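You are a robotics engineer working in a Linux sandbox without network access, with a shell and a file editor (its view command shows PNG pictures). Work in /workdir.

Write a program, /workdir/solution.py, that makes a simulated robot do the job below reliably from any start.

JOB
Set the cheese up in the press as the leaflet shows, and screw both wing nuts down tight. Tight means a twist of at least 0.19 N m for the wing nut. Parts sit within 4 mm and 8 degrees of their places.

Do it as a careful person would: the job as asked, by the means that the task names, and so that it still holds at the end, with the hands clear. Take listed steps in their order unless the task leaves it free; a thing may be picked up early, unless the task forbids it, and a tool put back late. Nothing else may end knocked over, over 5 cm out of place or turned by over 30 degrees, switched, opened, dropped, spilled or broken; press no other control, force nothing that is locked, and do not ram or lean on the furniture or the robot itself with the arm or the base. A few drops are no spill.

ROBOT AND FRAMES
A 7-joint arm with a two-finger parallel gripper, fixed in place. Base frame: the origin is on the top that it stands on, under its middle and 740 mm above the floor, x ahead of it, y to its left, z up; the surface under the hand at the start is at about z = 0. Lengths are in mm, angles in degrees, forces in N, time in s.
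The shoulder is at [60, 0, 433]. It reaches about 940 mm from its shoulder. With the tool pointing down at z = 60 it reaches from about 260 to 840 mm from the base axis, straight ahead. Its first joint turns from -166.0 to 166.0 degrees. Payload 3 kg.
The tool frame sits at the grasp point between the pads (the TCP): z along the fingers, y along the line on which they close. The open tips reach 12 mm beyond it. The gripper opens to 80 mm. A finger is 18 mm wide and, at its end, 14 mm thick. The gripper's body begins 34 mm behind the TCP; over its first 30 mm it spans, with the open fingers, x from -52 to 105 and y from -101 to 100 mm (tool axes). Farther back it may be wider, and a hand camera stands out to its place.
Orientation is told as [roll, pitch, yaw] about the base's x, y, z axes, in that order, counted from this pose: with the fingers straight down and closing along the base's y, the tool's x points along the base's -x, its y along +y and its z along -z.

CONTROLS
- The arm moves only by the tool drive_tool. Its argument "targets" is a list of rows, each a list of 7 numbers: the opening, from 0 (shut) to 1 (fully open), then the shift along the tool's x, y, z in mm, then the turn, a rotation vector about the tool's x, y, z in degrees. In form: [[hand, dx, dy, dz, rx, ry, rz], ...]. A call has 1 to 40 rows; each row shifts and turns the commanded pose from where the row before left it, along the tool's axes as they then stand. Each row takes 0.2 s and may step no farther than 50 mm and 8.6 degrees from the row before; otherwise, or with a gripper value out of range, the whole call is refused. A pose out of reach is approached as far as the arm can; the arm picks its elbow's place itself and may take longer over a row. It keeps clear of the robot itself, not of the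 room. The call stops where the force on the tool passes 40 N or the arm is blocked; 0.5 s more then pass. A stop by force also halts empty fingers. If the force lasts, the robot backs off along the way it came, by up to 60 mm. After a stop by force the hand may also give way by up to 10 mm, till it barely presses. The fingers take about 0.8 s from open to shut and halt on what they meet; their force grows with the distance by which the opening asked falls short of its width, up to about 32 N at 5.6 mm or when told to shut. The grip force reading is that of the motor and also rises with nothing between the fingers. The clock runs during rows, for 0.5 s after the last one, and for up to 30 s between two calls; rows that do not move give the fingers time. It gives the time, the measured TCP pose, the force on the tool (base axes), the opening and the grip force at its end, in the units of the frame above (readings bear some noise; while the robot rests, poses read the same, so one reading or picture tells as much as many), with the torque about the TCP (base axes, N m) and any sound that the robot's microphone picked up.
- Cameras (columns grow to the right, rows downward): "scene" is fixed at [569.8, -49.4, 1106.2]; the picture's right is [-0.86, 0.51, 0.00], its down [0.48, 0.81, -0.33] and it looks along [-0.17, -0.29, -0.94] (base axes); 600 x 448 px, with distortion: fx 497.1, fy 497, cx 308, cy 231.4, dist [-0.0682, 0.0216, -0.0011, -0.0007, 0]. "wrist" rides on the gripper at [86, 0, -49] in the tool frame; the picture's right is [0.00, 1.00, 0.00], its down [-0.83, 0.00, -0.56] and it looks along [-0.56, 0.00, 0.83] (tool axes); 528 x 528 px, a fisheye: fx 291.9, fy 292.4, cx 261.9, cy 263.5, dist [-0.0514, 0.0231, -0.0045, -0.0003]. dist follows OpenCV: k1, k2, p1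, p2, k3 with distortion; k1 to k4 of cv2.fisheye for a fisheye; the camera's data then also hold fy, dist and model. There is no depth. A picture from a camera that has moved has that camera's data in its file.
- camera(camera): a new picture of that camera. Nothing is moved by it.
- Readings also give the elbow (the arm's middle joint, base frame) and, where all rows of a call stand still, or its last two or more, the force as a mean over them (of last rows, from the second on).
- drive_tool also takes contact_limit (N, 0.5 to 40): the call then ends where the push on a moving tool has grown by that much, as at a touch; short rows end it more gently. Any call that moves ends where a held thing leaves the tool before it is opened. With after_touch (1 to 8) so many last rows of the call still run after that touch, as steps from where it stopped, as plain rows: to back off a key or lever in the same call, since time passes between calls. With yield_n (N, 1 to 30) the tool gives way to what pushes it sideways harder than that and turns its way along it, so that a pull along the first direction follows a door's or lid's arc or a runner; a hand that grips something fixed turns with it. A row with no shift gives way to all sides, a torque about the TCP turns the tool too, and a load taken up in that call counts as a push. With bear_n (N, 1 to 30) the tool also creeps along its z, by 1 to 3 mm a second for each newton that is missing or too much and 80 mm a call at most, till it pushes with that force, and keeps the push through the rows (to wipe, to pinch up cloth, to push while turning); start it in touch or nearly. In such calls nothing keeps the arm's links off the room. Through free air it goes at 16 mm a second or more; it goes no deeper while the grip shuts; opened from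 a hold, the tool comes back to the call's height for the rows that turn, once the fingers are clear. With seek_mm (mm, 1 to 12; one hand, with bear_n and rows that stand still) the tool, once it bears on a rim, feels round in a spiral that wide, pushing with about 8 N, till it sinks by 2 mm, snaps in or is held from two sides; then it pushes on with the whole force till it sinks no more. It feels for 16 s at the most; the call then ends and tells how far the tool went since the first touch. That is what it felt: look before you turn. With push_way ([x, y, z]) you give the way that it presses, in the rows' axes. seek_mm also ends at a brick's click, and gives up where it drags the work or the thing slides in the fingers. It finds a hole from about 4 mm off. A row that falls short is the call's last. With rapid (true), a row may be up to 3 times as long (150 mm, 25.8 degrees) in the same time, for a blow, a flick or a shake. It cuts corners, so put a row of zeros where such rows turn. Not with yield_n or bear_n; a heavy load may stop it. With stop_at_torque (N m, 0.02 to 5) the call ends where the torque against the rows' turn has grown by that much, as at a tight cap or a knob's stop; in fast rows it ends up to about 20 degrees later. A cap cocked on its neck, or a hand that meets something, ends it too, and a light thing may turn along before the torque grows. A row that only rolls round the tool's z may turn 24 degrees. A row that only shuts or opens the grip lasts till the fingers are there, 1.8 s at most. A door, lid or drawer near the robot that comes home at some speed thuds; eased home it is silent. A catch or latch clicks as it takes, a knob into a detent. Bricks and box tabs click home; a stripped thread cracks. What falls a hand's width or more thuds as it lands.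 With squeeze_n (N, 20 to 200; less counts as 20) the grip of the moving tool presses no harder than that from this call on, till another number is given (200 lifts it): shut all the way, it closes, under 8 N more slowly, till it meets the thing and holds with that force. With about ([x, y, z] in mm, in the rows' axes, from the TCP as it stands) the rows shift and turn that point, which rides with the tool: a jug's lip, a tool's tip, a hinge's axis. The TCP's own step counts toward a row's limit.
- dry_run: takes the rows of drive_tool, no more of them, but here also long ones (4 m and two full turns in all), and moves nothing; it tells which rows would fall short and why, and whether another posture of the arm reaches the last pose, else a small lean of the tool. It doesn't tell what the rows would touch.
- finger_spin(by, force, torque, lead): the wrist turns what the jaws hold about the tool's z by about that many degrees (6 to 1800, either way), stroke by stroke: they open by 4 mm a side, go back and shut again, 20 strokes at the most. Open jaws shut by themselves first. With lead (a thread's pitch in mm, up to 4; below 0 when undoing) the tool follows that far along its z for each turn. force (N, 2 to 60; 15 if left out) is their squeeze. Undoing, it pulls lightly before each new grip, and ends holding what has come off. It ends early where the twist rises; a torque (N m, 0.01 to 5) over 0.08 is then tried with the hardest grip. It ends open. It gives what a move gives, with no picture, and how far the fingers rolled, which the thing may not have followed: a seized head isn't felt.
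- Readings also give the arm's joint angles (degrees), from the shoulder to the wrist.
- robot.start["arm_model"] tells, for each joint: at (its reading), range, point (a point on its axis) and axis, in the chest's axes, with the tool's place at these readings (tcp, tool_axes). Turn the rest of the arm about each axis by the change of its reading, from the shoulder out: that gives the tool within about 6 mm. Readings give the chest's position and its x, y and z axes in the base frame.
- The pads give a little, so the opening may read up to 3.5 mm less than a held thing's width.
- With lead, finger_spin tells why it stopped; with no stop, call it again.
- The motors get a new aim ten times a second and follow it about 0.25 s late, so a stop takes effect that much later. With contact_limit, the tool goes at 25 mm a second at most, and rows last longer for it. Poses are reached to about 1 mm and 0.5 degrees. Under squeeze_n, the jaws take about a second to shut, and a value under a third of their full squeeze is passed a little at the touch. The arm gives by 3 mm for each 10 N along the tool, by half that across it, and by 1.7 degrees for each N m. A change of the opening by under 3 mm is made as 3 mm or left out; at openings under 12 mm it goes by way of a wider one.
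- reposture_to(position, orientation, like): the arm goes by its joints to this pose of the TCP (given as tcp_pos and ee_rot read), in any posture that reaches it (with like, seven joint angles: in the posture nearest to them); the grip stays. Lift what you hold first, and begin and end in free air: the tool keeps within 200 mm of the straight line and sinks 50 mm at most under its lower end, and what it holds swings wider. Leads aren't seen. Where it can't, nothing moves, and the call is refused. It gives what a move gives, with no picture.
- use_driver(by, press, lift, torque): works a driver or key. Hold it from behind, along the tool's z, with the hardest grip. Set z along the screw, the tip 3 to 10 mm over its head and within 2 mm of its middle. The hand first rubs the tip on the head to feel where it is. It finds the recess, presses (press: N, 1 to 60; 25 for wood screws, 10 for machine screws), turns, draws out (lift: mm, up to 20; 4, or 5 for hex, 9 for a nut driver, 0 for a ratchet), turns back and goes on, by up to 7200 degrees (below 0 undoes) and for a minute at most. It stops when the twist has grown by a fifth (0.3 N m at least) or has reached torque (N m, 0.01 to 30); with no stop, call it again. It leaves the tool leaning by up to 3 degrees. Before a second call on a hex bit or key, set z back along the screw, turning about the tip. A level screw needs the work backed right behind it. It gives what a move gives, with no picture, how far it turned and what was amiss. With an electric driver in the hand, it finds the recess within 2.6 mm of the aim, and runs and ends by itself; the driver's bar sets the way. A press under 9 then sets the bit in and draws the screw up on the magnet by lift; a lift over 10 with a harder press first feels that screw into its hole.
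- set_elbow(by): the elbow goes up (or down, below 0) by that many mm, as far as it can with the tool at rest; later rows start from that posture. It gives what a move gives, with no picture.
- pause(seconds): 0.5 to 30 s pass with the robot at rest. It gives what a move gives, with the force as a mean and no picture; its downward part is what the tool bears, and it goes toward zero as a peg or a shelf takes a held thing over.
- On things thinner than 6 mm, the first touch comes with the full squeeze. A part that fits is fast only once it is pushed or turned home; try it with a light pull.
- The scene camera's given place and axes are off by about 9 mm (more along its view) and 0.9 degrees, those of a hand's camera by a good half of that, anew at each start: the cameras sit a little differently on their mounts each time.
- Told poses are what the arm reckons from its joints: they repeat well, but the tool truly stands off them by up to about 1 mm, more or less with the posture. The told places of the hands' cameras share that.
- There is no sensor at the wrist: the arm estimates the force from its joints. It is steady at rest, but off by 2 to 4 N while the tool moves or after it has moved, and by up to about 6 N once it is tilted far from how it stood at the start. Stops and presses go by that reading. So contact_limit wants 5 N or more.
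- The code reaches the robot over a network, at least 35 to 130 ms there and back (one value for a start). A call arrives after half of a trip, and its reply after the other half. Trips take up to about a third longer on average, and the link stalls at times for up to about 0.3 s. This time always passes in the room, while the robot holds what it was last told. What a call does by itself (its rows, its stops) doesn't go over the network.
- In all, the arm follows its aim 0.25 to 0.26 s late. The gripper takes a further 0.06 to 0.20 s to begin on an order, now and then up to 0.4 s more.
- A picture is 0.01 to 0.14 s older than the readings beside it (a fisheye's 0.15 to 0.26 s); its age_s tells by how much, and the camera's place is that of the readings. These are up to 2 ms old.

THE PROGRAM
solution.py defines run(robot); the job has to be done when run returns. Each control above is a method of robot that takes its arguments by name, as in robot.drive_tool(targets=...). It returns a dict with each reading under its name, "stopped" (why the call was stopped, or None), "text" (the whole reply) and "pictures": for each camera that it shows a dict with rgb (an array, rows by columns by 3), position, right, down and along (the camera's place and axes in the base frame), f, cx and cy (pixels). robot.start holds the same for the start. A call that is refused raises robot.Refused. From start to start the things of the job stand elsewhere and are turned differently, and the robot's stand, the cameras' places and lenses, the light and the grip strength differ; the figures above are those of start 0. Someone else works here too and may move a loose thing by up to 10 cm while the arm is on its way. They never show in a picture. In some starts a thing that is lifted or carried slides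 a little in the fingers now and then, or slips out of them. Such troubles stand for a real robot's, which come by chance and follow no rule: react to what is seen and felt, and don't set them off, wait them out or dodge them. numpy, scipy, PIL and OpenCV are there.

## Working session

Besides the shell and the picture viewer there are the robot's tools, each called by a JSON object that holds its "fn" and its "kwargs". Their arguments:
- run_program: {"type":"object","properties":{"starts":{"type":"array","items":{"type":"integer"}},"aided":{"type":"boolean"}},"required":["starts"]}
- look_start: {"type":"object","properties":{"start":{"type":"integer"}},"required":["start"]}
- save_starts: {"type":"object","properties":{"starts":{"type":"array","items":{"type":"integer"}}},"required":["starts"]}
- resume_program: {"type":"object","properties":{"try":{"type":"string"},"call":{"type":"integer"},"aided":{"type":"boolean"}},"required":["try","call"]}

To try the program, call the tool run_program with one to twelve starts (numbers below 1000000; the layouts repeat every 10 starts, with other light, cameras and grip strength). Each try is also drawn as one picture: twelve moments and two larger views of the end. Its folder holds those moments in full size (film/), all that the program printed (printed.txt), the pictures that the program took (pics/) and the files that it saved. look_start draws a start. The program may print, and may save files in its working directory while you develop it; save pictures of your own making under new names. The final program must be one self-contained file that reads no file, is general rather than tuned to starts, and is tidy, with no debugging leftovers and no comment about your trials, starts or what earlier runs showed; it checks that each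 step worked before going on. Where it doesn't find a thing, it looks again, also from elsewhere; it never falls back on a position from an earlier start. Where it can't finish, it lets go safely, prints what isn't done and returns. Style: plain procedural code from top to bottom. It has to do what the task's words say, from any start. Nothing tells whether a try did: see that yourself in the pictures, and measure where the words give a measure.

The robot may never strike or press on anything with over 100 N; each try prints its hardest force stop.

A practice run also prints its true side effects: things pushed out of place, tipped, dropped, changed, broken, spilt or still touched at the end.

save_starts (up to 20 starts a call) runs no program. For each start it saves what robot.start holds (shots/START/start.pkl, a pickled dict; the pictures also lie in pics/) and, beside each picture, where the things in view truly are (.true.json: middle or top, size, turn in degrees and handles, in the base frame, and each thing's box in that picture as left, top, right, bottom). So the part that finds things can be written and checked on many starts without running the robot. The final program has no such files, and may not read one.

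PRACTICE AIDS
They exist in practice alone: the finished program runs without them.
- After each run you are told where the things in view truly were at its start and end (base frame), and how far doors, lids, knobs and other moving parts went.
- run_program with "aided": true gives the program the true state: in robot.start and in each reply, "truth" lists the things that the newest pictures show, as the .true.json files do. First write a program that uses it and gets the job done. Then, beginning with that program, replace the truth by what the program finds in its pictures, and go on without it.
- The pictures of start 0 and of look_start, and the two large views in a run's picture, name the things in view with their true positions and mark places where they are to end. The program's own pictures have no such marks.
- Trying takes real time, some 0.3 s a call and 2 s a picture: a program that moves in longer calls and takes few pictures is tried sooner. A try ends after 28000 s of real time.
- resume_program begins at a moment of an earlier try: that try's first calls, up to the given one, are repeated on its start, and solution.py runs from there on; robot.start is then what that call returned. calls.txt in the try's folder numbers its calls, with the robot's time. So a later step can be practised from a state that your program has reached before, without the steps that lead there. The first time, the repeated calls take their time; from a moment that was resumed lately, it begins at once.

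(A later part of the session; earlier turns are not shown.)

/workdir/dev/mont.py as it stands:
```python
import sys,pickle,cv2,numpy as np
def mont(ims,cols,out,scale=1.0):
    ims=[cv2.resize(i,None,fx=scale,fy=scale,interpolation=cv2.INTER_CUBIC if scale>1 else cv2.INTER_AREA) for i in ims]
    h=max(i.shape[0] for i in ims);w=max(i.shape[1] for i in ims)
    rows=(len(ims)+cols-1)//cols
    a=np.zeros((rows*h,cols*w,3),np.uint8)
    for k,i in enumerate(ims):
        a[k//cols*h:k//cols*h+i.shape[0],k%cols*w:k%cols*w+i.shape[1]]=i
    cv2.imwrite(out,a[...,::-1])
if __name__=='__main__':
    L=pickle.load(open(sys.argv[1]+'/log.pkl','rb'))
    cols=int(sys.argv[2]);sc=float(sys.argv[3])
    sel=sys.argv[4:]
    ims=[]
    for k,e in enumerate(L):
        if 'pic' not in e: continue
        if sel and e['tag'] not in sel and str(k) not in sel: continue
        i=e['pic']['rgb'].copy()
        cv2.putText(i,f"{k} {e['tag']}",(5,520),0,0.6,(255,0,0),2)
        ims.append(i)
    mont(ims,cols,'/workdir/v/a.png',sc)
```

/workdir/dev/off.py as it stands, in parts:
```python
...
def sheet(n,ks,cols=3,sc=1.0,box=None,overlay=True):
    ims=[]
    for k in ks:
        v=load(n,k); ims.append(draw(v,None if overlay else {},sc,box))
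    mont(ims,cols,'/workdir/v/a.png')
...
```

```bash
cd /workdir/runs; cut -c1-260 019_start17/log.txt | head -150
```

```text
   0.0   find press 700 p=[539.1 -82.7   0. ] rpy=[0.  0.  1.1] 0.67 
   0.0   find press 700 p=[534.8 -42.9   0. ] rpy=[0.  0.  3.1] 0.69 0.42 0.4 
   3.4    travelled: p=[539.6, -82.5, 340.2] rot=[-0.1, 0.0, -9.7] F=[0.3, 0.6, -0.3] T=[-0.14, 0.01, -0.08] gap=79.9 q=[-9, -3, 0, 137, 0, 46, 0] 
   4.4 look 0 find_press p=[539.2 -82.8 340.2] rpy=[ 0.   0.  -9.6] gap 79.9
   4.4   find press 400 p=[538. -81.   0.] rpy=[0.  0.  1.4] 0.76 0.21 0.36 0.36 TRUE [541.0, -78.0, 110.0] foot 0.0 yaw -178.0 tilt 0
   5.9    travelled: p=[564.5, -44.9, 319.9] rot=[-0.1, 0.1, -9.6] F=[-0.4, -1.1, -0.1] T=[0.0, -0.11, 0.02] gap=79.9 q=[-7, 2, 2, 134, 0, 44, 5] 
   7.0 look 1 circle_press p=[564.4 -44.9 319.8] rpy=[ 0.   0.  -9.6] gap 79.9
   9.8    travelled: p=[577.7, -87.8, 299.5] rot=[0.0, 0.0, -94.7] F=[1.3, 0.5, -0.1] T=[-0.15, 0.15, -0.01] gap=79.9 q=[-6, 7, -4, 131, 1, 42, 85] 
  10.8 look 2 circle_press p=[577.7 -87.8 299.8] rpy=[  0.    0.  -94.6] gap 79.9
  15.7    travelled: p=[501.7, -55.0, 289.7] rot=[0.0, 0.1, 80.5] F=[0.7, 0.7, 0.1] T=[-0.02, 0.08, -0.03] gap=79.9 q=[-6, -4, -1, 147, 0, 37, -87] 
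  16.8 look 3 circle_press p=[501.7 -54.9 289.8] rpy=[ 0.   0.1 80.4] gap 79.9
  19.7    travelled: p=[465.5, -89.1, 290.0] rot=[-0.2, 0.2, 160.4] F=[-0.2, -0.4, -0.4] T=[-0.03, 0.02, -0.11] gap=79.9 q=[-8, -9, -4, 153, -1, 36, -172] 
  20.8 look 4 circle_press p=[465.5 -89.1 290. ] rpy=[ -0.2   0.1 160.3] gap 79.9
  20.8   fit find_press press  p=[539.3 -78.9   0. ] rpy=[0.  0.  1.5] 0.83 change p=[1.4 2.1 0. ] rpy=[0.  0.  0.2] TRUE [541.0, -78.0, 110.0] foot 0.0 yaw -178.0 tilt 0
  20.8   find mould 600 p=[683.7 130.1   0. ] rpy=[0. 0. 0.] 0.75 0.24 0.3 0.28 0.19 TRUE [683.0, 132.0, 43.0] foot 0.0 yaw -170.0 tilt 0
  20.8   find follower 600 p=[897.1 138.4   0. ] rpy=[0. 0. 0.] 0.98 0.21 0.2 TRUE [899.0, 144.0, 30.0] foot 0.0 yaw 180.0 tilt 0
  20.8   find pan 600 p=[811.5 -93.1   0. ] rpy=[0. 0. 0.] 0.78 0.38 0.27 TRUE [813.0, -90.0, 10.0] foot 0.0 yaw 159.0 tilt 0
  20.8   find bar 600 p=[ 246.  -171.7    0. ] rpy=[0.  0.  2.1] 0.82 0.55 0.33 TRUE [249.0, -173.0, 12.0] foot 0.0 yaw -177.0 tilt 0
  20.8   find board 600 p=[345.7 125.8   0. ] rpy=[ 0.   0.  -0.6] 0.87 0.68 TRUE [347.0, 124.0, 10.0] foot 0.0 yaw -180.0 tilt 0
  20.8   find leaflet 600 p=[ 812.2 -320.5    0. ] rpy=[   0.     0.  -179.5] 0.53 0.36 0.44 TRUE [815.0, -314.0, 133.0] foot 0.0 yaw -179.0 tilt 0
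  20.8   find cheese 1 400 p=[ 138.4 -362.4    0. ] rpy=[0. 0. 0.] 0.58 0.61 0.35 0.31 0.28 
  20.8   find cheese 2 400 p=[   6.8 -329.8    0. ] rpy=[0. 0. 0.] 0.6 0.28 
  20.8 > put_in pan 
  20.8 > pick_up pan 
  20.8 > grip pan 
  37.8    travelled: p=[811.4, -26.1, 105.8] rot=[0.1, 0.1, 179.9] F=[0.0, 1.1, 0.6] T=[-0.27, 0.0, -0.02] gap=79.9 q=[-4, 63, 3, 68, -4, 49, -180] 
  38.9 look 5 grip p=[811.4 -26.2 105.7] rpy=[  0.1   0.1 179.9] gap 79.9
  38.9   find pan 30 p=[810.8 -91.5   0. ] rpy=[0. 0. 0.] 0.68 0.17 0.11 0.09 0.14 TRUE [813.0, -90.0, 10.0] foot 0.0 yaw 159.0 tilt 0
  40.7    opening 27: p=[811.4, -26.2, 105.6] rot=[0.1, 0.1, 179.9] F=[0.0, 1.0, 0.8] T=[-0.26, 0.01, -0.01] gap=26.2 q=[-4, 63, 3, 68, -4, 49, -180] 
  44.6    drive feel_to 11 {'contact_limit': 7.0}: p=[809.9, -24.6, 16.4] rot=[-0.1, -0.1, -179.7] F=[0.1, 0.7, 2.8] T=[-0.15, 0.09, 0.0] gap=26.2 q=[-4, 77, 4, 57, -5, 47, -180] 
  45.8    opening 0: p=[809.7, -25.3, 16.3] rot=[0.4, -0.1, -179.7] F=[0.9, -1.1, 4.0] T=[-0.23, 0.21, 0.01] gap=3.1 q=[-4, 76, 3, 57, -5, 47, -180] 
  48.7 > aim pan 
  53.4    travelled: p=[535.7, -13.3, 93.5] rot=[0.3, -0.2, -177.9] F=[0.6, 0.9, -0.4] T=[0.01, 0.13, -0.09] gap=2.9 q=[-1, 31, -1, 138, 0, 11, -184] 
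  55.2 look 6 aim p=[537.2 -11.6  78.3] rpy=[   0.5    0.2 -178.3] gap 2.9
  55.2   fit check_grip pan  p=[536.3 -79.   58.8] rpy=[  -2.5   -1.1 -178.6] 0.52 change p=[ 3.8  1.1 -3.3] rpy=[-2.6 -1.4  0. ] TRUE [538.0, -77.0, 69.0] foot 55.0 yaw 157.0 tilt 3
  55.2   fit check_press press  p=[539.7 -78.5   0. ] rpy=[0.  0.  1.4] 0.54 change p=[0.4 0.3 0. ] rpy=[ 0.   0.  -0.1] TRUE [541.0, -78.0, 110.0] foot 0.0 yaw -178.0 tilt 0
  60.1 > lead_in pan 180 
  62.5    drive feel_to 8 {'contact_limit': 7.0}: p=[540.2, -10.1, 48.4] rot=[3.1, 1.2, -178.3] F=[1.4, 0.9, 1.5] T=[-0.08, 0.29, -0.05] gap=2.9 q=[4, 39, -5, 134, -2, 5, -179] stopped in row 8: the force on the tool changed by as much as was asked; the comman
  63.5    opening 19: p=[540.2, -10.2, 48.4] rot=[3.1, 1.2, -178.3] F=[1.5, 0.6, 0.6] T=[-0.1, 0.17, -0.05] gap=19.0 q=[4, 39, -5, 134, -2, 5, -179] 
  65.3 > check_seat pan 
  66.3 look 7 check_seat p=[539.4 -11.2 147.8] rpy=[   3.1    1.5 -178.3] gap 19.0
  66.3   fit check_press press  p=[539.4 -78.5   0. ] rpy=[0.  0.  1.6] 0.72 change p=[-0.3  0.1  0. ] rpy=[0.  0.  0.1] TRUE [541.0, -78.0, 110.0] foot 0.0 yaw -178.0 tilt 0
  66.3   fit check_seat pan  p=[540.7 -75.7  32.7] rpy=[  -0.7   -0.7 -178.5] 0.59 change p=[-1.4 -2.7  0.7] rpy=[-0.7 -0.7  0. ] TRUE [541.0, -76.0, 42.0] foot 32.0 yaw 156.0 tilt 0
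  66.3 > put_in mould 
  66.3 > pick_up mould 
  66.3 > grip mould 
  69.4    travelled: p=[671.0, 80.9, 166.1] rot=[0.1, -0.1, 164.8] F=[1.1, -0.4, 0.2] T=[0.0, 0.14, -0.01] gap=19.0 q=[6, 34, 2, 112, -2, 34, -156] 
  70.4 look 8 grip p=[670.7  80.7 165.9] rpy=[  0.1  -0.1 164.8] gap 19.0
  70.4   find mould 30 p=[682.5 130.5   0. ] rpy=[0. 0. 0.] 0.61 0.21 0.22 0.13 TRUE [683.0, 132.0, 43.0] foot 0.0 yaw -170.0 tilt 0
  71.7    opening 28: p=[670.7, 80.7, 165.9] rot=[0.1, -0.1, 164.8] F=[1.3, -0.2, 0.6] T=[0.0, 0.2, 0.01] gap=27.8 q=[6, 34, 2, 112, -2, 34, -156] 
  75.5    drive feel_to 11 {'contact_limit': 7.0}: p=[669.7, 81.4, 75.1] rot=[-0.4, 0.1, 164.8] F=[0.6, 0.4, -0.2] T=[-0.06, 0.07, 0.03] gap=27.8 q=[5, 46, 2, 108, -3, 26, -155] 
  76.8    opening 0: p=[669.5, 81.3, 75.0] rot=[-0.1, 0.1, 164.8] F=[0.4, -0.2, 0.4] T=[-0.15, 0.14, -0.02] gap=4.1 q=[5, 46, 2, 108, -3, 26, -155] 
  79.5 > aim mould 
  85.5    travelled: p=[527.8, -127.5, 161.9] rot=[0.0, 0.1, 166.1] F=[-0.6, -0.3, -4.2] T=[-0.21, 0.01, -0.07] gap=4.1 q=[-15, 20, 0, 140, 0, 20, -181] 
  87.4 look 9 aim p=[ 527.5 -128.3  147. ] rpy=[ -0.3  -0.1 166.6] gap 4.1
  87.4   fit check_grip mould  p=[539.9 -80.5  73.7] rpy=[  0.   -0.7 166.8] 0.76 change p=[-1.7  1.7  1.5] rpy=[ 0.2 -0.5 -0. ] TRUE [540.0, -80.0, 115.0] foot 72.0 yaw -169.0 tilt 0
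  87.4   fit check_press press  p=[540.  -77.9   0. ] rpy=[0.  0.  1.1] 0.66 change p=[0.6 0.5 0. ] rpy=[ 0.   0.  -0.4] TRUE [541.0, -78.0, 110.0] foot 0.0 yaw -178.0 tilt 0
  92.1 > lead_in mould 165 
  94.8    drive feel_to 10 {'contact_limit': 7.0}: p=[526.5, -126.0, 111.1] rot=[-0.2, 0.6, 166.0] F=[-0.8, 1.1, -2.3] T=[-0.31, 0.01, -0.11] gap=4.1 q=[-16, 28, 1, 138, 0, 13, -181] stopped in row 10: the force on the tool changed by as much as was asked; the
  95.7    opening 20: p=[526.6, -126.0, 111.2] rot=[-0.2, 0.6, 166.0] F=[-0.5, 0.5, 0.0] T=[-0.11, 0.0, -0.13] gap=19.9 q=[-16, 28, 1, 138, 0, 13, -181] 
  97.3 > check_seat mould 
  98.4 look 10 check_seat p=[ 526.  -125.8  210.4] rpy=[ -0.2   0.6 166. ] gap 19.9
  98.4   fit check_press press  p=[539.5 -78.7   0. ] rpy=[0.  0.  1.5] 0.67 change p=[-0.4 -0.8  0. ] rpy=[0.  0.  0.3] TRUE [541.0, -78.0, 110.0] foot 0.0 yaw -178.0 tilt 0
  98.4   fit check_seat mould  p=[538.9 -78.1  37.1] rpy=[ -0.   -0.3 166.6] 0.92 change p=[ 0.8 -0.5  1.1] rpy=[-0.  -0.3  0. ] TRUE [540.0, -77.0, 78.0] foot 36.0 yaw -170.0 tilt 0
  98.4 > put_in follower 
  98.4 > pick_up follower 
  98.4 > grip follower 
 104.8    travelled: p=[894.9, 137.5, 141.1] rot=[0.3, -31.1, 9.4] F=[-0.2, 0.3, 1.0] T=[-0.25, 0.07, -0.05] gap=19.9 q=[9, 69, 0, 64, 1, 17, -1] 
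 105.9 look 11 grip p=[895.8 138.3 141. ] rpy=[  0.2 -31.1   9.4] gap 19.9
 105.9   find follower 30 p=[897.8 142.6   0. ] rpy=[0. 0. 0.] 0.81 0.11 0.06 0.07 TRUE [899.0, 144.0, 30.0] foot 0.0 yaw 180.0 tilt 0
 107.4    opening 60: p=[895.8, 138.3, 141.0] rot=[0.2, -31.1, 9.4] F=[-0.2, -0.3, 0.9] T=[-0.23, 0.08, -0.06] gap=60.0 q=[9, 69, 0, 63, 1, 17, -1] 
 111.2    drive feel_to 11 {'contact_limit': 7.0}: p=[895.9, 141.9, 51.1] rot=[-0.2, -31.4, 9.6] F=[0.4, 1.9, -0.1] T=[-0.2, -0.03, -0.21] gap=60.0 q=[10, 86, 0, 44, 0, 18, 0] 
 112.9    opening 0: p=[895.9, 141.9, 51.0] rot=[-0.2, -31.4, 9.6] F=[0.2, 1.9, -0.2] T=[-0.19, -0.08, -0.21] gap=37.2 q=[10, 86, 0, 44, 0, 18, 0] 
 112.9 > draw_out follower 
 124.0    drive feel_to 6 {'contact_limit': 7.0}: p=[797.3, 142.7, 50.8] rot=[-0.2, -31.5, 9.6] F=[2.9, 1.4, 5.2] T=[-0.34, 0.25, 0.01] gap=37.2 q=[13, 66, -2, 88, 1, -5, 2] 
 125.4    opening 53: p=[797.2, 142.7, 50.7] rot=[-0.2, -31.4, 9.6] F=[1.5, 0.8, 0.1] T=[-0.32, 0.17, 0.02] gap=53.0 q=[13, 66, -2, 88, 1, -5, 2] 
 127.0 > grip follower 
 129.1    travelled: p=[798.2, 142.9, 137.5] rot=[-0.1, -0.1, 0.0] F=[1.2, 0.3, -0.7] T=[-0.04, 0.16, -0.08] gap=53.0 q=[12, 59, -1, 70, 1, 51, 11] 
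 130.2 look 12 grip p=[798.3 143.3 137.5] rpy=[ 0.  -0.1  0.1] gap 53.0
 130.2   find follower 30 p=[799.7 142.4   0. ] rpy=[0. 0. 0.] 0.76 0.1 TRUE [801.0, 144.0, 30.0] foot 0.0 yaw 180.0 tilt 0
 131.4    opening 60: p=[798.3, 143.2, 137.5] rot=[0.0, -0.1, 0.1] F=[1.1, 0.4, -0.8] T=[-0.05, 0.17, -0.09] gap=60.0 q=[12, 59, -1, 70, 1, 51, 11] 
 135.2    drive feel_to 11 {'contact_limit': 7.0}: p=[799.4, 142.6, 47.7] rot=[-0.1, -0.1, 0.1] F=[-0.1, 0.3, -0.1] T=[-0.05, -0.05, -0.03] gap=60.0 q=[11, 72, -1, 61, 1, 47, 10] 
 136.9    opening 0: p=[799.7, 142.6, 47.9] rot=[0.2, 0.2, -0.4] F=[-0.2, -0.4, -0.3] T=[0.03, -0.05, 0.0] gap=37.4 q=[11, 72, -1, 60, 1, 48, 11] 
 139.8 > aim follower 
 145.2    travelled: p=[538.9, -76.8, 201.9] rot=[0.0, 0.1, 46.2] F=[-1.1, -0.1, -1.4] T=[-0.01, -0.09, -0.19] gap=37.4 q=[-9, 14, 0, 140, 0, 26, -55] 
 147.8 look 13 aim p=[538.8 -79.3 187.5] rpy=[ 0.5  0.2 46.2] gap 37.4
 147.8   fit check_grip follower  p=[537.7 -80.5 140.2] rpy=[ 0.3  1.1 46.6] 0.59 change p=[-1.6 -0.1  0.6] rpy=[-0.   1.1 -0. ] TRUE [540.0, -79.0, 170.0] foot 140.0 yaw -134.0 tilt 0
 147.8   fit check_press press  p=[540.1 -78.8   0. ] rpy=[0.  0.  1.4] 0.79 change p=[ 0.5 -0.1  0. ] rpy=[ 0.  0. -0.] TRUE [541.0, -78.0, 110.0] foot 0.0 yaw -178.0 tilt 0
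 147.8   fit aim mould  p=[539.5 -78.1  36. ] rpy=[  0.    0.  166.5] 0.73 change p=[-0.1 -0.1  0. ] rpy=[0. 0. 0.] TRUE [540.0, -77.0, 78.0] foot 36.0 yaw -170.0 tilt 0
 152.5 > lead_in follower 45 
 156.3    drive feel_to 15 {'contact_limit': 7.0}: p=[540.6, -77.3, 135.8] rot=[0.0, -0.9, 46.2] F=[1.4, -0.3, -0.1] T=[-0.04, 0.21, -0.03] gap=37.4 q=[-10, 25, 1, 138, 1, 16, -56] stopped in row 15: the force on the tool changed by as much as was asked; the c
 157.3    opening 53: p=[540.5, -77.3, 135.8] rot=[0.0, -0.9, 46.2] F=[1.4, -0.3, 0.3] T=[-0.02, 0.18, -0.03] gap=53.3 q=[-10, 25, 1, 138, 1, 16, -56] 
 159.1 > check_seat follower 
 160.2 look 14 check_seat p=[540.  -76.9 235.7] rpy=[ 0.  -0.9 46.2] gap 53.3
 160.2   fit check_press press  p=[539.7 -78.6   0. ] rpy=[0.  0.  1.4] 0.82 change p=[-0.3  0.3  0. ] rpy=[ 0.  0. -0.] TRUE [541.0, -78.0, 110.0] foot 0.0 yaw -178.0 tilt 0
 160.2   fit check_seat follower  p=[540.2 -78.1  88.7] rpy=[-0.3  0.8 46.6] 0.84 change p=[ 0.4 -0.9  0.7] rpy=[-0.3  0.8 -0. ] TRUE [542.0, -76.0, 118.0] foot 88.0 yaw -134.0 tilt 0
 160.2 > put_in bar 
 160.2 > pick_up bar 
 160.2 > grip bar 
 165.8    travelled: p=[284.3, -169.8, 109.4] rot=[-0.1, -0.1, -177.9] F=[0.1, -0.8, -0.1] T=[0.14, 0.0, -0.11] gap=53.3 q=[-42, 26, 14, 145, 147, -11, 0] 
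 166.8 look 15 grip p=[ 284.6 -170.   109.3] rpy=[  -0.1   -0.1 -177.7] gap 53.3
 166.8   find bar 30 p=[ 249.9 -173.2    0. ] rpy=[0.  0.  2.1] 0.82 0.57 0.54 TRUE [249.0, -173.0, 12.0] foot 0.0 yaw -177.0 tilt 0
 168.1    opening 65: p=[284.5, -170.0, 109.3] rot=[-0.1, -0.1, -177.7] F=[0.2, -0.8, 0.0] T=[0.14, 0.02, -0.12] gap=64.3 q=[-42, 26, 14, 145, 147, -11, 0] 
 171.6    drive feel_to 10 {'contact_limit': 7.0}: p=[287.9, -171.1, 19.1] rot=[0.2, -0.1, -177.8] F=[-0.1, -0.6, -1.1] T=[0.05, 0.03, 0.07] gap=64.3 q=[-24, 42, -2, 139, 142, 1, 11] 
 173.3    opening 0: p=[287.9, -171.0, 19.1] rot=[0.2, -0.2, -177.7] F=[-0.4, -0.3, -0.2] T=[0.0, -0.02, 0.08] gap=41.8 q=[-24, 42, -2, 139, 142, 1, 11] 
 177.1 > aim bar 
 179.3       split 2
 180.9       split 2
 180.9       split 3
 183.3       split 3
 184.3    travelled: p=[500.9, -40.5, 274.2] rot=[0.4, -0.2, 1.8] F=[0.0, 0.2, -1.5] T=[-0.1, 0.1, 0.03] gap=41.8 q=[-6, -2, 0, 148, 1, 34, -8] 
 186.2 look 16 aim p=[499.8 -40.6 259.2] rpy=[-0.  -0.3  1.3] gap 41.8
 186.2   fit check_grip bar  p=[538.4 -40.1 241.7] rpy=[-0.2  0.   1.1] 0.77 change p=[ 0.5 -1.   1.5] rpy=[0.  0.1 0. ] TRUE [539.0, -39.0, 252.0] foot 240.0 yaw 2.0 tilt 0
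 186.2   fit check_press press  p=[539.2 -81.4   0. ] rpy=[0.  0.  0.8] 0.67 change p=[-0.6 -2.8  0. ] rpy=[ 0.   0.  -0.6] TRUE [541.0, -78.0, 110.0] foot 0.0 yaw -178.0 tilt 0
 186.2   fit aim press near p=[539.2 -81.4   0. ] rpy=[0.  0.  0.8] 0.00 change p=[0. 0. 0.] rpy=[0. 0. 0.] TRUE [541.0, -78.0, 110.0] foot 0.0 yaw -178.0 tilt 0
 191.1 > lead_in bar 0 
 194.3    drive feel_to 13 {'contact_limit': 7.0}: p=[501.2, -81.7, 229.0] rot=[0.2, -0.6, 0.9] F=[-0.4, 0.4, 2.3] T=[0.01, -0.27, 0.09] gap=41.8 q=[-8, 5, -2, 148, 1, 26, -12] 
 195.9    drive feel_to 23 {'contact_limit': 7.0}: p=[500.8, -81.7, 222.5] rot=[0.2, -1.0, 0.9] F=[1.8, -0.6, -2.6] T=[0.0, 0.17, 0.03] gap=41.8 q=[-8, 6, -2, 148, 1, 25, -13] stopped in row 5: the force on the tool changed by as much as was asked; the command
 196.9    drive feel_to 21 {'contact_limit': 7.0}: p=[500.8, -81.7, 222.8] rot=[0.2, -0.7, 0.9] F=[-0.7, -0.7, -2.1] T=[0.05, -0.15, 0.03] gap=41.8 q=[-8, 6, -2, 148, 1, 25, -12] stopped in row 2: the force on the tool changed by as much as was asked; the comm
 196.9 PRINT Trying again: the bar stopped short of its place.
 196.9 > back_off 
 199.8    drive back_off 4 {'contact_limit': 20}: p=[500.5, -82.0, 252.6] rot=[0.2, 0.1, 0.9] F=[-0.3, -0.1, -1.4] T=[-0.03, 0.03, -0.13] gap=41.8 q=[-8, 2, -2, 147, 0, 31, -12] 
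 199.8 > aim bar 
 201.8 look 17 aim p=[500.7 -42.1 257.8] rpy=[ 0.2 -0.5  0.9] gap 41.8
 201.8   fit check_grip bar  p=[540.4 -42.2 244.6] rpy=[ 0.  -6.8  0.5] 0.78 change p=[ 1.1 -0.4  4.2] rpy=[ 0.  -6.6 -0.2] TRUE [540.0, -41.0, 255.0] foot 228.0 yaw 1.0 tilt 7
 201.8   fit check_press press  p=[540.  -79.6   0. ] rpy=[0.  0.  1.5] 0.79 change p=[0.8 1.8 0. ] rpy=[0.  0.  0.7] TRUE [541.0, -78.0, 110.0] foot 0.0 yaw -178.0 tilt 0
 201.8   fit aim press near p=[540.1 -79.6   0. ] rpy=[0.  0.  1.5] 0.81 change p=[ 0.1 -0.   0. ] rpy=[ 0.  0. -0.] TRUE [541.0, -78.0, 110.0] foot 0.0 yaw -178.0 tilt 0
 206.9 > lead_in bar 0 
 209.9    drive feel_to 12 {'contact_limit': 7.0}: p=[502.0, -80.6, 230.2] rot=[0.2, 6.3, 1.9] F=[0.1, 0.0, -0.9] T=[0.04, 0.12, -0.03] gap=41.8 q=[-8, 7, -2, 143, -1, 36, -11] 
 215.0    drive feel_to 23 {'contact_limit': 7.0}: p=[501.4, -80.5, 167.2] rot=[0.2, 6.2, 1.9] F=[0.9, 0.2, -0.2] T=[-0.02, 0.08, -0.01] gap=41.8 q=[-8, 17, -2, 142, -1, 27, -11] stopped in row 23: the force on the tool changed by as much as was asked; the com
 216.0    opening 58: p=[501.4, -80.5, 167.2] rot=[0.2, 6.2, 1.8] F=[0.7, 0.3, 0.9] T=[-0.01, 0.03, 0.0] gap=57.6 q=[-8, 17, -2, 142, -1, 27, -11] 
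 217.8 > check_seat bar 
 218.9 look 18 check_seat p=[501.3 -80.3 277. ] rpy=[0.5 6.5 1.9] gap 57.6
 218.9   fit check_press press  p=[540.  -79.3   0. ] rpy=[0.  0.  1.5] 0.94 change p=[-0.1  0.3  0. ] rpy=[ 0.  0. -0.] TRUE [541.0, -78.0, 110.0] foot 0.0 yaw -178.0 tilt 0
 218.9   fit check_seat bar  p=[539.  -79.7 149.7] rpy=[1.1 0.3 1.4] 0.88 change p=[-1.  -0.3  1.7] rpy=[1.1 0.3 0.1] TRUE [540.0, -79.0, 160.0] foot 148.0 yaw 2.0 tilt 0
 218.9 > put_in spring 1 
 218.9 > pick_up spring 1 
 218.9 > grip spring 1 
 218.9 > search_for spring 1 
 223.5    travelled: p=[345.7, 126.0, 130.0] rot=[0.1, 0.2, -156.1] F=[1.9, 0.3, 0.5] T=[0.08, 0.16, -0.06] gap=57.6 q=[13, 26, 18, 140, 152, -17, 32] 
 224.5 look 19 look_down_on p=[346.  125.9 130. ] rpy=[   0.1    0.2 -156. ] gap 57.6
 224.5   find board 140 p=[347.  124.6   0. ] rpy=[  0.    0.  179.4] 0.78 0.34 0.45 0.43 0.42 TRUE [347.0, 124.0, 10.0] foot 0.0 yaw -180.0 tilt 0
 224.5   find spring 1 90 p=[387.3  93.7  10. ] rpy=[0. 0. 0.] 0.98 0.93 0.18 0.2 0.25 TRUE [387.0, 94.0, 28.0] foot 10.0 yaw -180.0 tilt 0
 224.5   find spring 2 90 p=[306.5  94.3  10. ] rpy=[0. 0. 0.] 0.93 0.18 0.25 TRUE [307.0, 94.0, 28.0] foot 10.0 yaw -180.0 tilt 0
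 224.5   find nut 1 90 p=[302.1 160.1  10. ] rpy=[ 0.   0.  -0.5] 0.73 0.94 0.35 0.28 0.37 TRUE [302.0, 159.0, 24.0] foot 10.0 yaw -180.0 tilt 0
 224.5   find nut 2 90 p=[393.  159.3  10. ] rpy=[ 0.   0.  -0.3] 0.73 0.28 TRUE [392.0, 159.0, 24.0] foot 10.0 yaw -180.0 tilt 0
 227.4    travelled: p=[388.0, 93.7, 125.9] rot=[-0.1, -0.1, -149.8] F=[1.4, 1.6, 0.2] T=[-0.27, 0.18, -0.13] gap=57.6 q=[4, 30, 18, 133, 154, -20, 13] 
 228.5 look 20 grip p=[387.8  93.9 126.1] rpy=[  -0.1    0.  -149.9] gap 57.6
 228.5   find board 140 p=[347.5 125.    0. ] rpy=[ 0.   0.  -0.4] 0.89 0.61 0.31 0.42 0.36 TRUE [347.0, 124.0, 10.0] foot 0.0 yaw -180.0 tilt 0
 228.5   find spring 1 30 p=[387.   93.9  10. ] rpy=[0. 0. 0.] 0.99 0.16 TRUE [387.0, 94.0, 28.0] foot 10.0 yaw -180.0 tilt 0
```

```bash
cd /workdir/runs; cut -c1-230 019_start17/log.txt | sed -n 151,205p
```

```text
 230.0    opening 46: p=[387.8, 93.9, 126.0] rot=[-0.1, 0.0, -149.9] F=[1.4, 1.7, 0.3] T=[-0.29, 0.18, -0.14] gap=46.8 q=[4, 30, 17, 134, 154, -20, 14] 
 233.6    drive feel_to 10 {'contact_limit': 7.0}: p=[386.6, 94.3, 36.1] rot=[0.2, 0.0, -149.9] F=[0.5, 0.4, -0.3] T=[0.0, 0.13, -0.03] gap=46.8 q=[16, 43, 7, 129, 150, -10, 20] 
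 234.7    opening 0: p=[386.5, 94.3, 36.2] rot=[0.2, 0.0, -149.9] F=[0.5, 0.4, -0.4] T=[0.0, 0.13, -0.03] gap=22.8 q=[16, 43, 7, 129, 150, -10, 20] 
 237.5 > aim spring 1 
 239.6       split 2
 241.4       split 2
 241.4       split 3
 243.9       split 3
 243.9    travelled: p=[670.7, -93.9, 275.1] rot=[0.1, 0.1, -28.3] F=[0.0, 1.4, -1.4] T=[-0.12, 0.09, -0.18] gap=22.8 q=[-8, 23, 0, 112, 0, 46, 19] 
 245.8 look 21 aim p=[671.  -94.1 260.9] rpy=[  0.3   0.  -28.5] gap 22.8
 245.8   fit check_grip spring 1  p=[670.3 -93.9 236.1] rpy=[  0.1   0.  -28.6] 0.91 change p=[-0.5 -0.8  1.4] rpy=[-0.  0.  0.] TRUE [671.0, -93.0, 253.0] foot 234.0 yaw -59.0 tilt 0
 245.8   fit check_press press  p=[540.4 -78.3   0. ] rpy=[0.  0.  1.7] 0.99 change p=[0.4 1.  0. ] rpy=[0.  0.  0.2] TRUE [541.0, -78.0, 110.0] foot 0.0 yaw -178.0 tilt 0
 245.8   fit aim press near p=[540.6 -78.4   0. ] rpy=[0.  0.  1.7] 0.96 change p=[ 0.2 -0.1  0. ] rpy=[ 0.  0. -0.] TRUE [541.0, -78.0, 110.0] foot 0.0 yaw -178.0 tilt 0
 250.7 > lead_in spring 1 330 
 253.9    drive feel_to 13 {'contact_limit': 7.0}: p=[640.8, -75.2, 237.4] rot=[0.2, 0.0, -28.5] F=[-0.8, 0.2, -0.1] T=[-0.03, 0.03, 0.01] gap=22.8 q=[-7, 22, 0, 120, 0, 38, 21] 
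 257.2    drive feel_to 14 {'contact_limit': 7.0}: p=[640.9, -74.8, 196.6] rot=[0.2, 0.0, -28.0] F=[0.2, 0.1, 0.5] T=[-0.03, 0.09, 0.1] gap=22.8 q=[-7, 27, 0, 120, 0, 34, 20] 
 258.4    opening 39: p=[640.9, -74.7, 196.6] rot=[0.2, 0.0, -28.0] F=[0.2, 0.1, 0.5] T=[-0.02, 0.1, 0.09] gap=38.9 q=[-7, 27, 0, 120, 0, 34, 20] 
 260.2 > check_seat spring 1 
 261.3 look 22 check_seat p=[640.8 -75.1 296.5] rpy=[  0.2   0.  -28. ] gap 38.9
 261.3   fit check_press press  p=[539.8 -78.3   0. ] rpy=[0.  0.  1.6] 0.93 change p=[-0.8  0.1  0. ] rpy=[ 0.   0.  -0.1] TRUE [541.0, -78.0, 110.0] foot 0.0 yaw -178.0 tilt 0
 261.3   fit check_seat spring 1  p=[640.7 -75.4 170.8] rpy=[  0.    0.  -28.2] 0.93 change p=[ 0.8  0.6 -1.2] rpy=[ 0.  0. -0.] TRUE [640.0, -74.0, 190.0] foot 171.0 yaw -60.0 tilt 0
 261.3 > put_in spring 2 
 261.3 > pick_up spring 2 
 261.3 > grip spring 2 
 266.1    travelled: p=[307.3, 95.2, 126.1] rot=[0.1, 0.2, -104.9] F=[0.4, 0.1, 0.0] T=[0.05, 0.04, -0.15] gap=38.9 q=[13, 22, 17, 149, 147, -11, -13] 
 267.2 look 23 grip p=[307.5  95.2 126. ] rpy=[   0.1    0.2 -104.9] gap 38.9
 267.2   find board 140 p=[348.2 123.4   0. ] rpy=[ 0.   0.  -0.3] 0.94 0.55 0.51 0.48 0.36 TRUE [347.0, 124.0, 10.0] foot 0.0 yaw -180.0 tilt 0
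 267.2   find spring 2 30 p=[307.4  93.5  10. ] rpy=[0. 0. 0.] 0.99 0.16 TRUE [307.0, 94.0, 28.0] foot 10.0 yaw -180.0 tilt 0
 268.7    opening 46: p=[307.1, 94.8, 126.0] rot=[0.1, 0.2, -104.9] F=[0.1, 0.6, 0.0] T=[-0.01, 0.06, -0.12] gap=46.8 q=[13, 22, 17, 150, 146, -11, -13] 
 272.5    drive feel_to 11 {'contact_limit': 7.0}: p=[307.3, 93.6, 35.7] rot=[0.4, 0.1, -105.1] F=[0.0, 0.1, 0.8] T=[0.04, -0.03, -0.05] gap=46.8 q=[36, 38, -3, 144, 145, 3, -7] 
 273.6    opening 0: p=[307.3, 93.6, 35.8] rot=[0.4, 0.1, -105.1] F=[-0.1, 0.3, 1.0] T=[0.04, -0.02, -0.04] gap=22.6 q=[36, 38, -3, 144, 145, 3, -7] 
 276.4 > aim spring 2 
 279.6       split 3
 282.2       split 3
 283.2    travelled: p=[463.7, -56.2, 274.7] rot=[0.3, -0.1, 46.4] F=[0.7, -0.1, 1.1] T=[0.03, 0.13, -0.08] gap=22.6 q=[-8, -8, 0, 154, 0, 34, -55] 
 285.1 look 24 aim p=[464.6 -55.6 260.1] rpy=[ 0.3  0.4 46.4] gap 22.6
 285.1   fit check_grip spring 2  p=[464.6 -56.  235.8] rpy=[-0.1 -7.4 46.5] 0.68 change p=[-0.3 -0.4  1.5] rpy=[ 0.  -7.7 -0. ] TRUE [465.0, -56.0, 252.0] foot 234.0 yaw -26.0 tilt 1
 285.1   fit check_press press  p=[539.5 -79.6   0. ] rpy=[0.  0.  1.6] 0.88 change p=[-0.3 -1.3  0. ] rpy=[ 0.  0. -0.] TRUE [541.0, -78.0, 110.0] foot 0.0 yaw -178.0 tilt 0
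 285.1   fit aim press near p=[540.1 -79.2   0. ] rpy=[0.  0.  1.6] 0.79 change p=[0.6 0.4 0. ] rpy=[ 0.  0. -0.] TRUE [541.0, -78.0, 110.0] foot 0.0 yaw -178.0 tilt 0
 290.1 > lead_in spring 2 45 
 293.3    drive feel_to 13 {'contact_limit': 7.0}: p=[441.7, -79.6, 234.7] rot=[0.2, 8.1, 46.5] F=[1.2, 0.7, -0.7] T=[0.04, 0.11, -0.01] gap=22.6 q=[-11, -2, 0, 155, -13, 32, -46] 
 295.3    drive feel_to 13 {'contact_limit': 7.0}: p=[441.7, -79.9, 219.6] rot=[0.2, 7.9, 46.5] F=[-0.7, 0.2, -2.1] T=[0.11, -0.12, -0.1] gap=22.6 q=[-11, 1, 0, 155, -13, 30, -46] stopped in row 7: the force on the tool changed by
 296.4    drive feel_to 8 {'contact_limit': 7.0}: p=[441.7, -79.9, 219.3] rot=[0.2, 7.7, 46.5] F=[-1.6, 0.2, -1.8] T=[0.06, -0.11, -0.12] gap=22.6 q=[-11, 1, 0, 155, -13, 29, -46] stopped in row 3: the force on the tool changed by
 296.4 PRINT Trying again: the spring stopped short of its place.
 296.4 > back_off 
 299.8    drive back_off 5 {'contact_limit': 20}: p=[441.6, -78.8, 260.3] rot=[0.2, 7.9, 46.5] F=[1.0, 1.2, -1.6] T=[-0.12, 0.21, -0.22] gap=22.6 q=[-10, -6, 0, 155, -11, 37, -48] 
 299.8 > aim spring 2 
 302.0 look 25 aim p=[468.  -53.5 253.2] rpy=[ 0.2  7.9 46.5] gap 22.6
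 302.0   fit check_grip spring 2  p=[466.2 -56.1 229.2] rpy=[-0.2  0.3 46.6] 0.67 change p=[ 0.3 -0.2 -0. ] rpy=[-0.   0.1 -0. ] TRUE [467.0, -54.0, 245.0] foot 226.0 yaw -26.0 tilt 8
 302.0   fit check_press press  p=[539.9 -79.9   0. ] rpy=[0.  0.  1.5] 0.90 change p=[-0.2 -0.6  0. ] rpy=[ 0.  0. -0.] TRUE [541.0, -78.0, 110.0] foot 0.0 yaw -178.0 tilt 0
 302.0   fit aim press near p=[540.3 -79.4   0. ] rpy=[0.  0.  1.5] 0.83 change p=[0.5 0.4 0. ] rpy=[0. 0. 0.] TRUE [541.0, -78.0, 110.0] foot 0.0 yaw -178.0 tilt 0
 306.9 > lead_in spring 2 45 
 309.9    drive feel_to 12 {'contact_limit': 7.0}: p=[441.8, -79.9, 236.2] rot=[0.7, 7.9, 46.1] F=[0.8, -0.5, -0.1] T=[0.1, 0.02, 0.09] gap=22.6 q=[-10, -2, 0, 155, -11, 33, -47] 
 312.2    drive feel_to 14 {'contact_limit': 7.0}: p=[441.8, -80.1, 218.4] rot=[0.6, 7.6, 46.1] F=[-0.9, 0.5, -0.8] T=[-0.01, -0.06, 0.02] gap=22.6 q=[-10, 1, 0, 155, -12, 30, -46] stopped in row 8: the force on the tool changed b
 313.3    drive feel_to 8 {'contact_limit': 7.0}: p=[441.9, -80.1, 218.1] rot=[0.6, 7.7, 46.6] F=[-1.1, -0.2, 0.0] T=[0.08, -0.09, 0.01] gap=22.6 q=[-10, 1, 0, 155, -13, 30, -46] stopped in row 2: the force on the tool changed by 
```

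```bash
cd /workdir/dev; python3 -c "
from off import *
d='/workdir/runs/019_start17'
sheet(d,[6,13,16,17,21,24],3,1.0)
"; grep -n "look " /workdir/runs/019_start17/log.txt | tail -12 | cut -c1-100
```

```text
133: 218.9 look 18 check_seat p=[501.3 -80.3 277. ] rpy=[0.5 6.5 1.9] gap 57.6
141: 224.5 look 19 look_down_on p=[346.  125.9 130. ] rpy=[   0.1    0.2 -156. ] gap 57.6
148: 228.5 look 20 grip p=[387.8  93.9 126.1] rpy=[  -0.1    0.  -149.9] gap 57.6
160: 245.8 look 21 aim p=[671.  -94.1 260.9] rpy=[  0.3   0.  -28.5] gap 22.8
169: 261.3 look 22 check_seat p=[640.8 -75.1 296.5] rpy=[  0.2   0.  -28. ] gap 38.9
176: 267.2 look 23 grip p=[307.5  95.2 126. ] rpy=[   0.1    0.2 -104.9] gap 38.9
186: 285.1 look 24 aim p=[464.6 -55.6 260.1] rpy=[ 0.3  0.4 46.4] gap 22.6
198: 302.0 look 25 aim p=[468.  -53.5 253.2] rpy=[ 0.2  7.9 46.5] gap 22.6
210: 318.8 look 26 aim p=[467.7 -53.2 253.4] rpy=[ 0.3  7.4 46.5] gap 22.6
222: 335.9 look 27 aim p=[467.5 -53.6 253.2] rpy=[ 0.   7.9 46.3] gap 22.6
234: 352.6 look 28 aim p=[467.5 -53.5 253.5] rpy=[ 0.   7.5 46.3] gap 22.6
246: 369.2 look 29 aim p=[467.  -53.3 252.9] rpy=[ 0.1  7.6 46.2] gap 22.6
```

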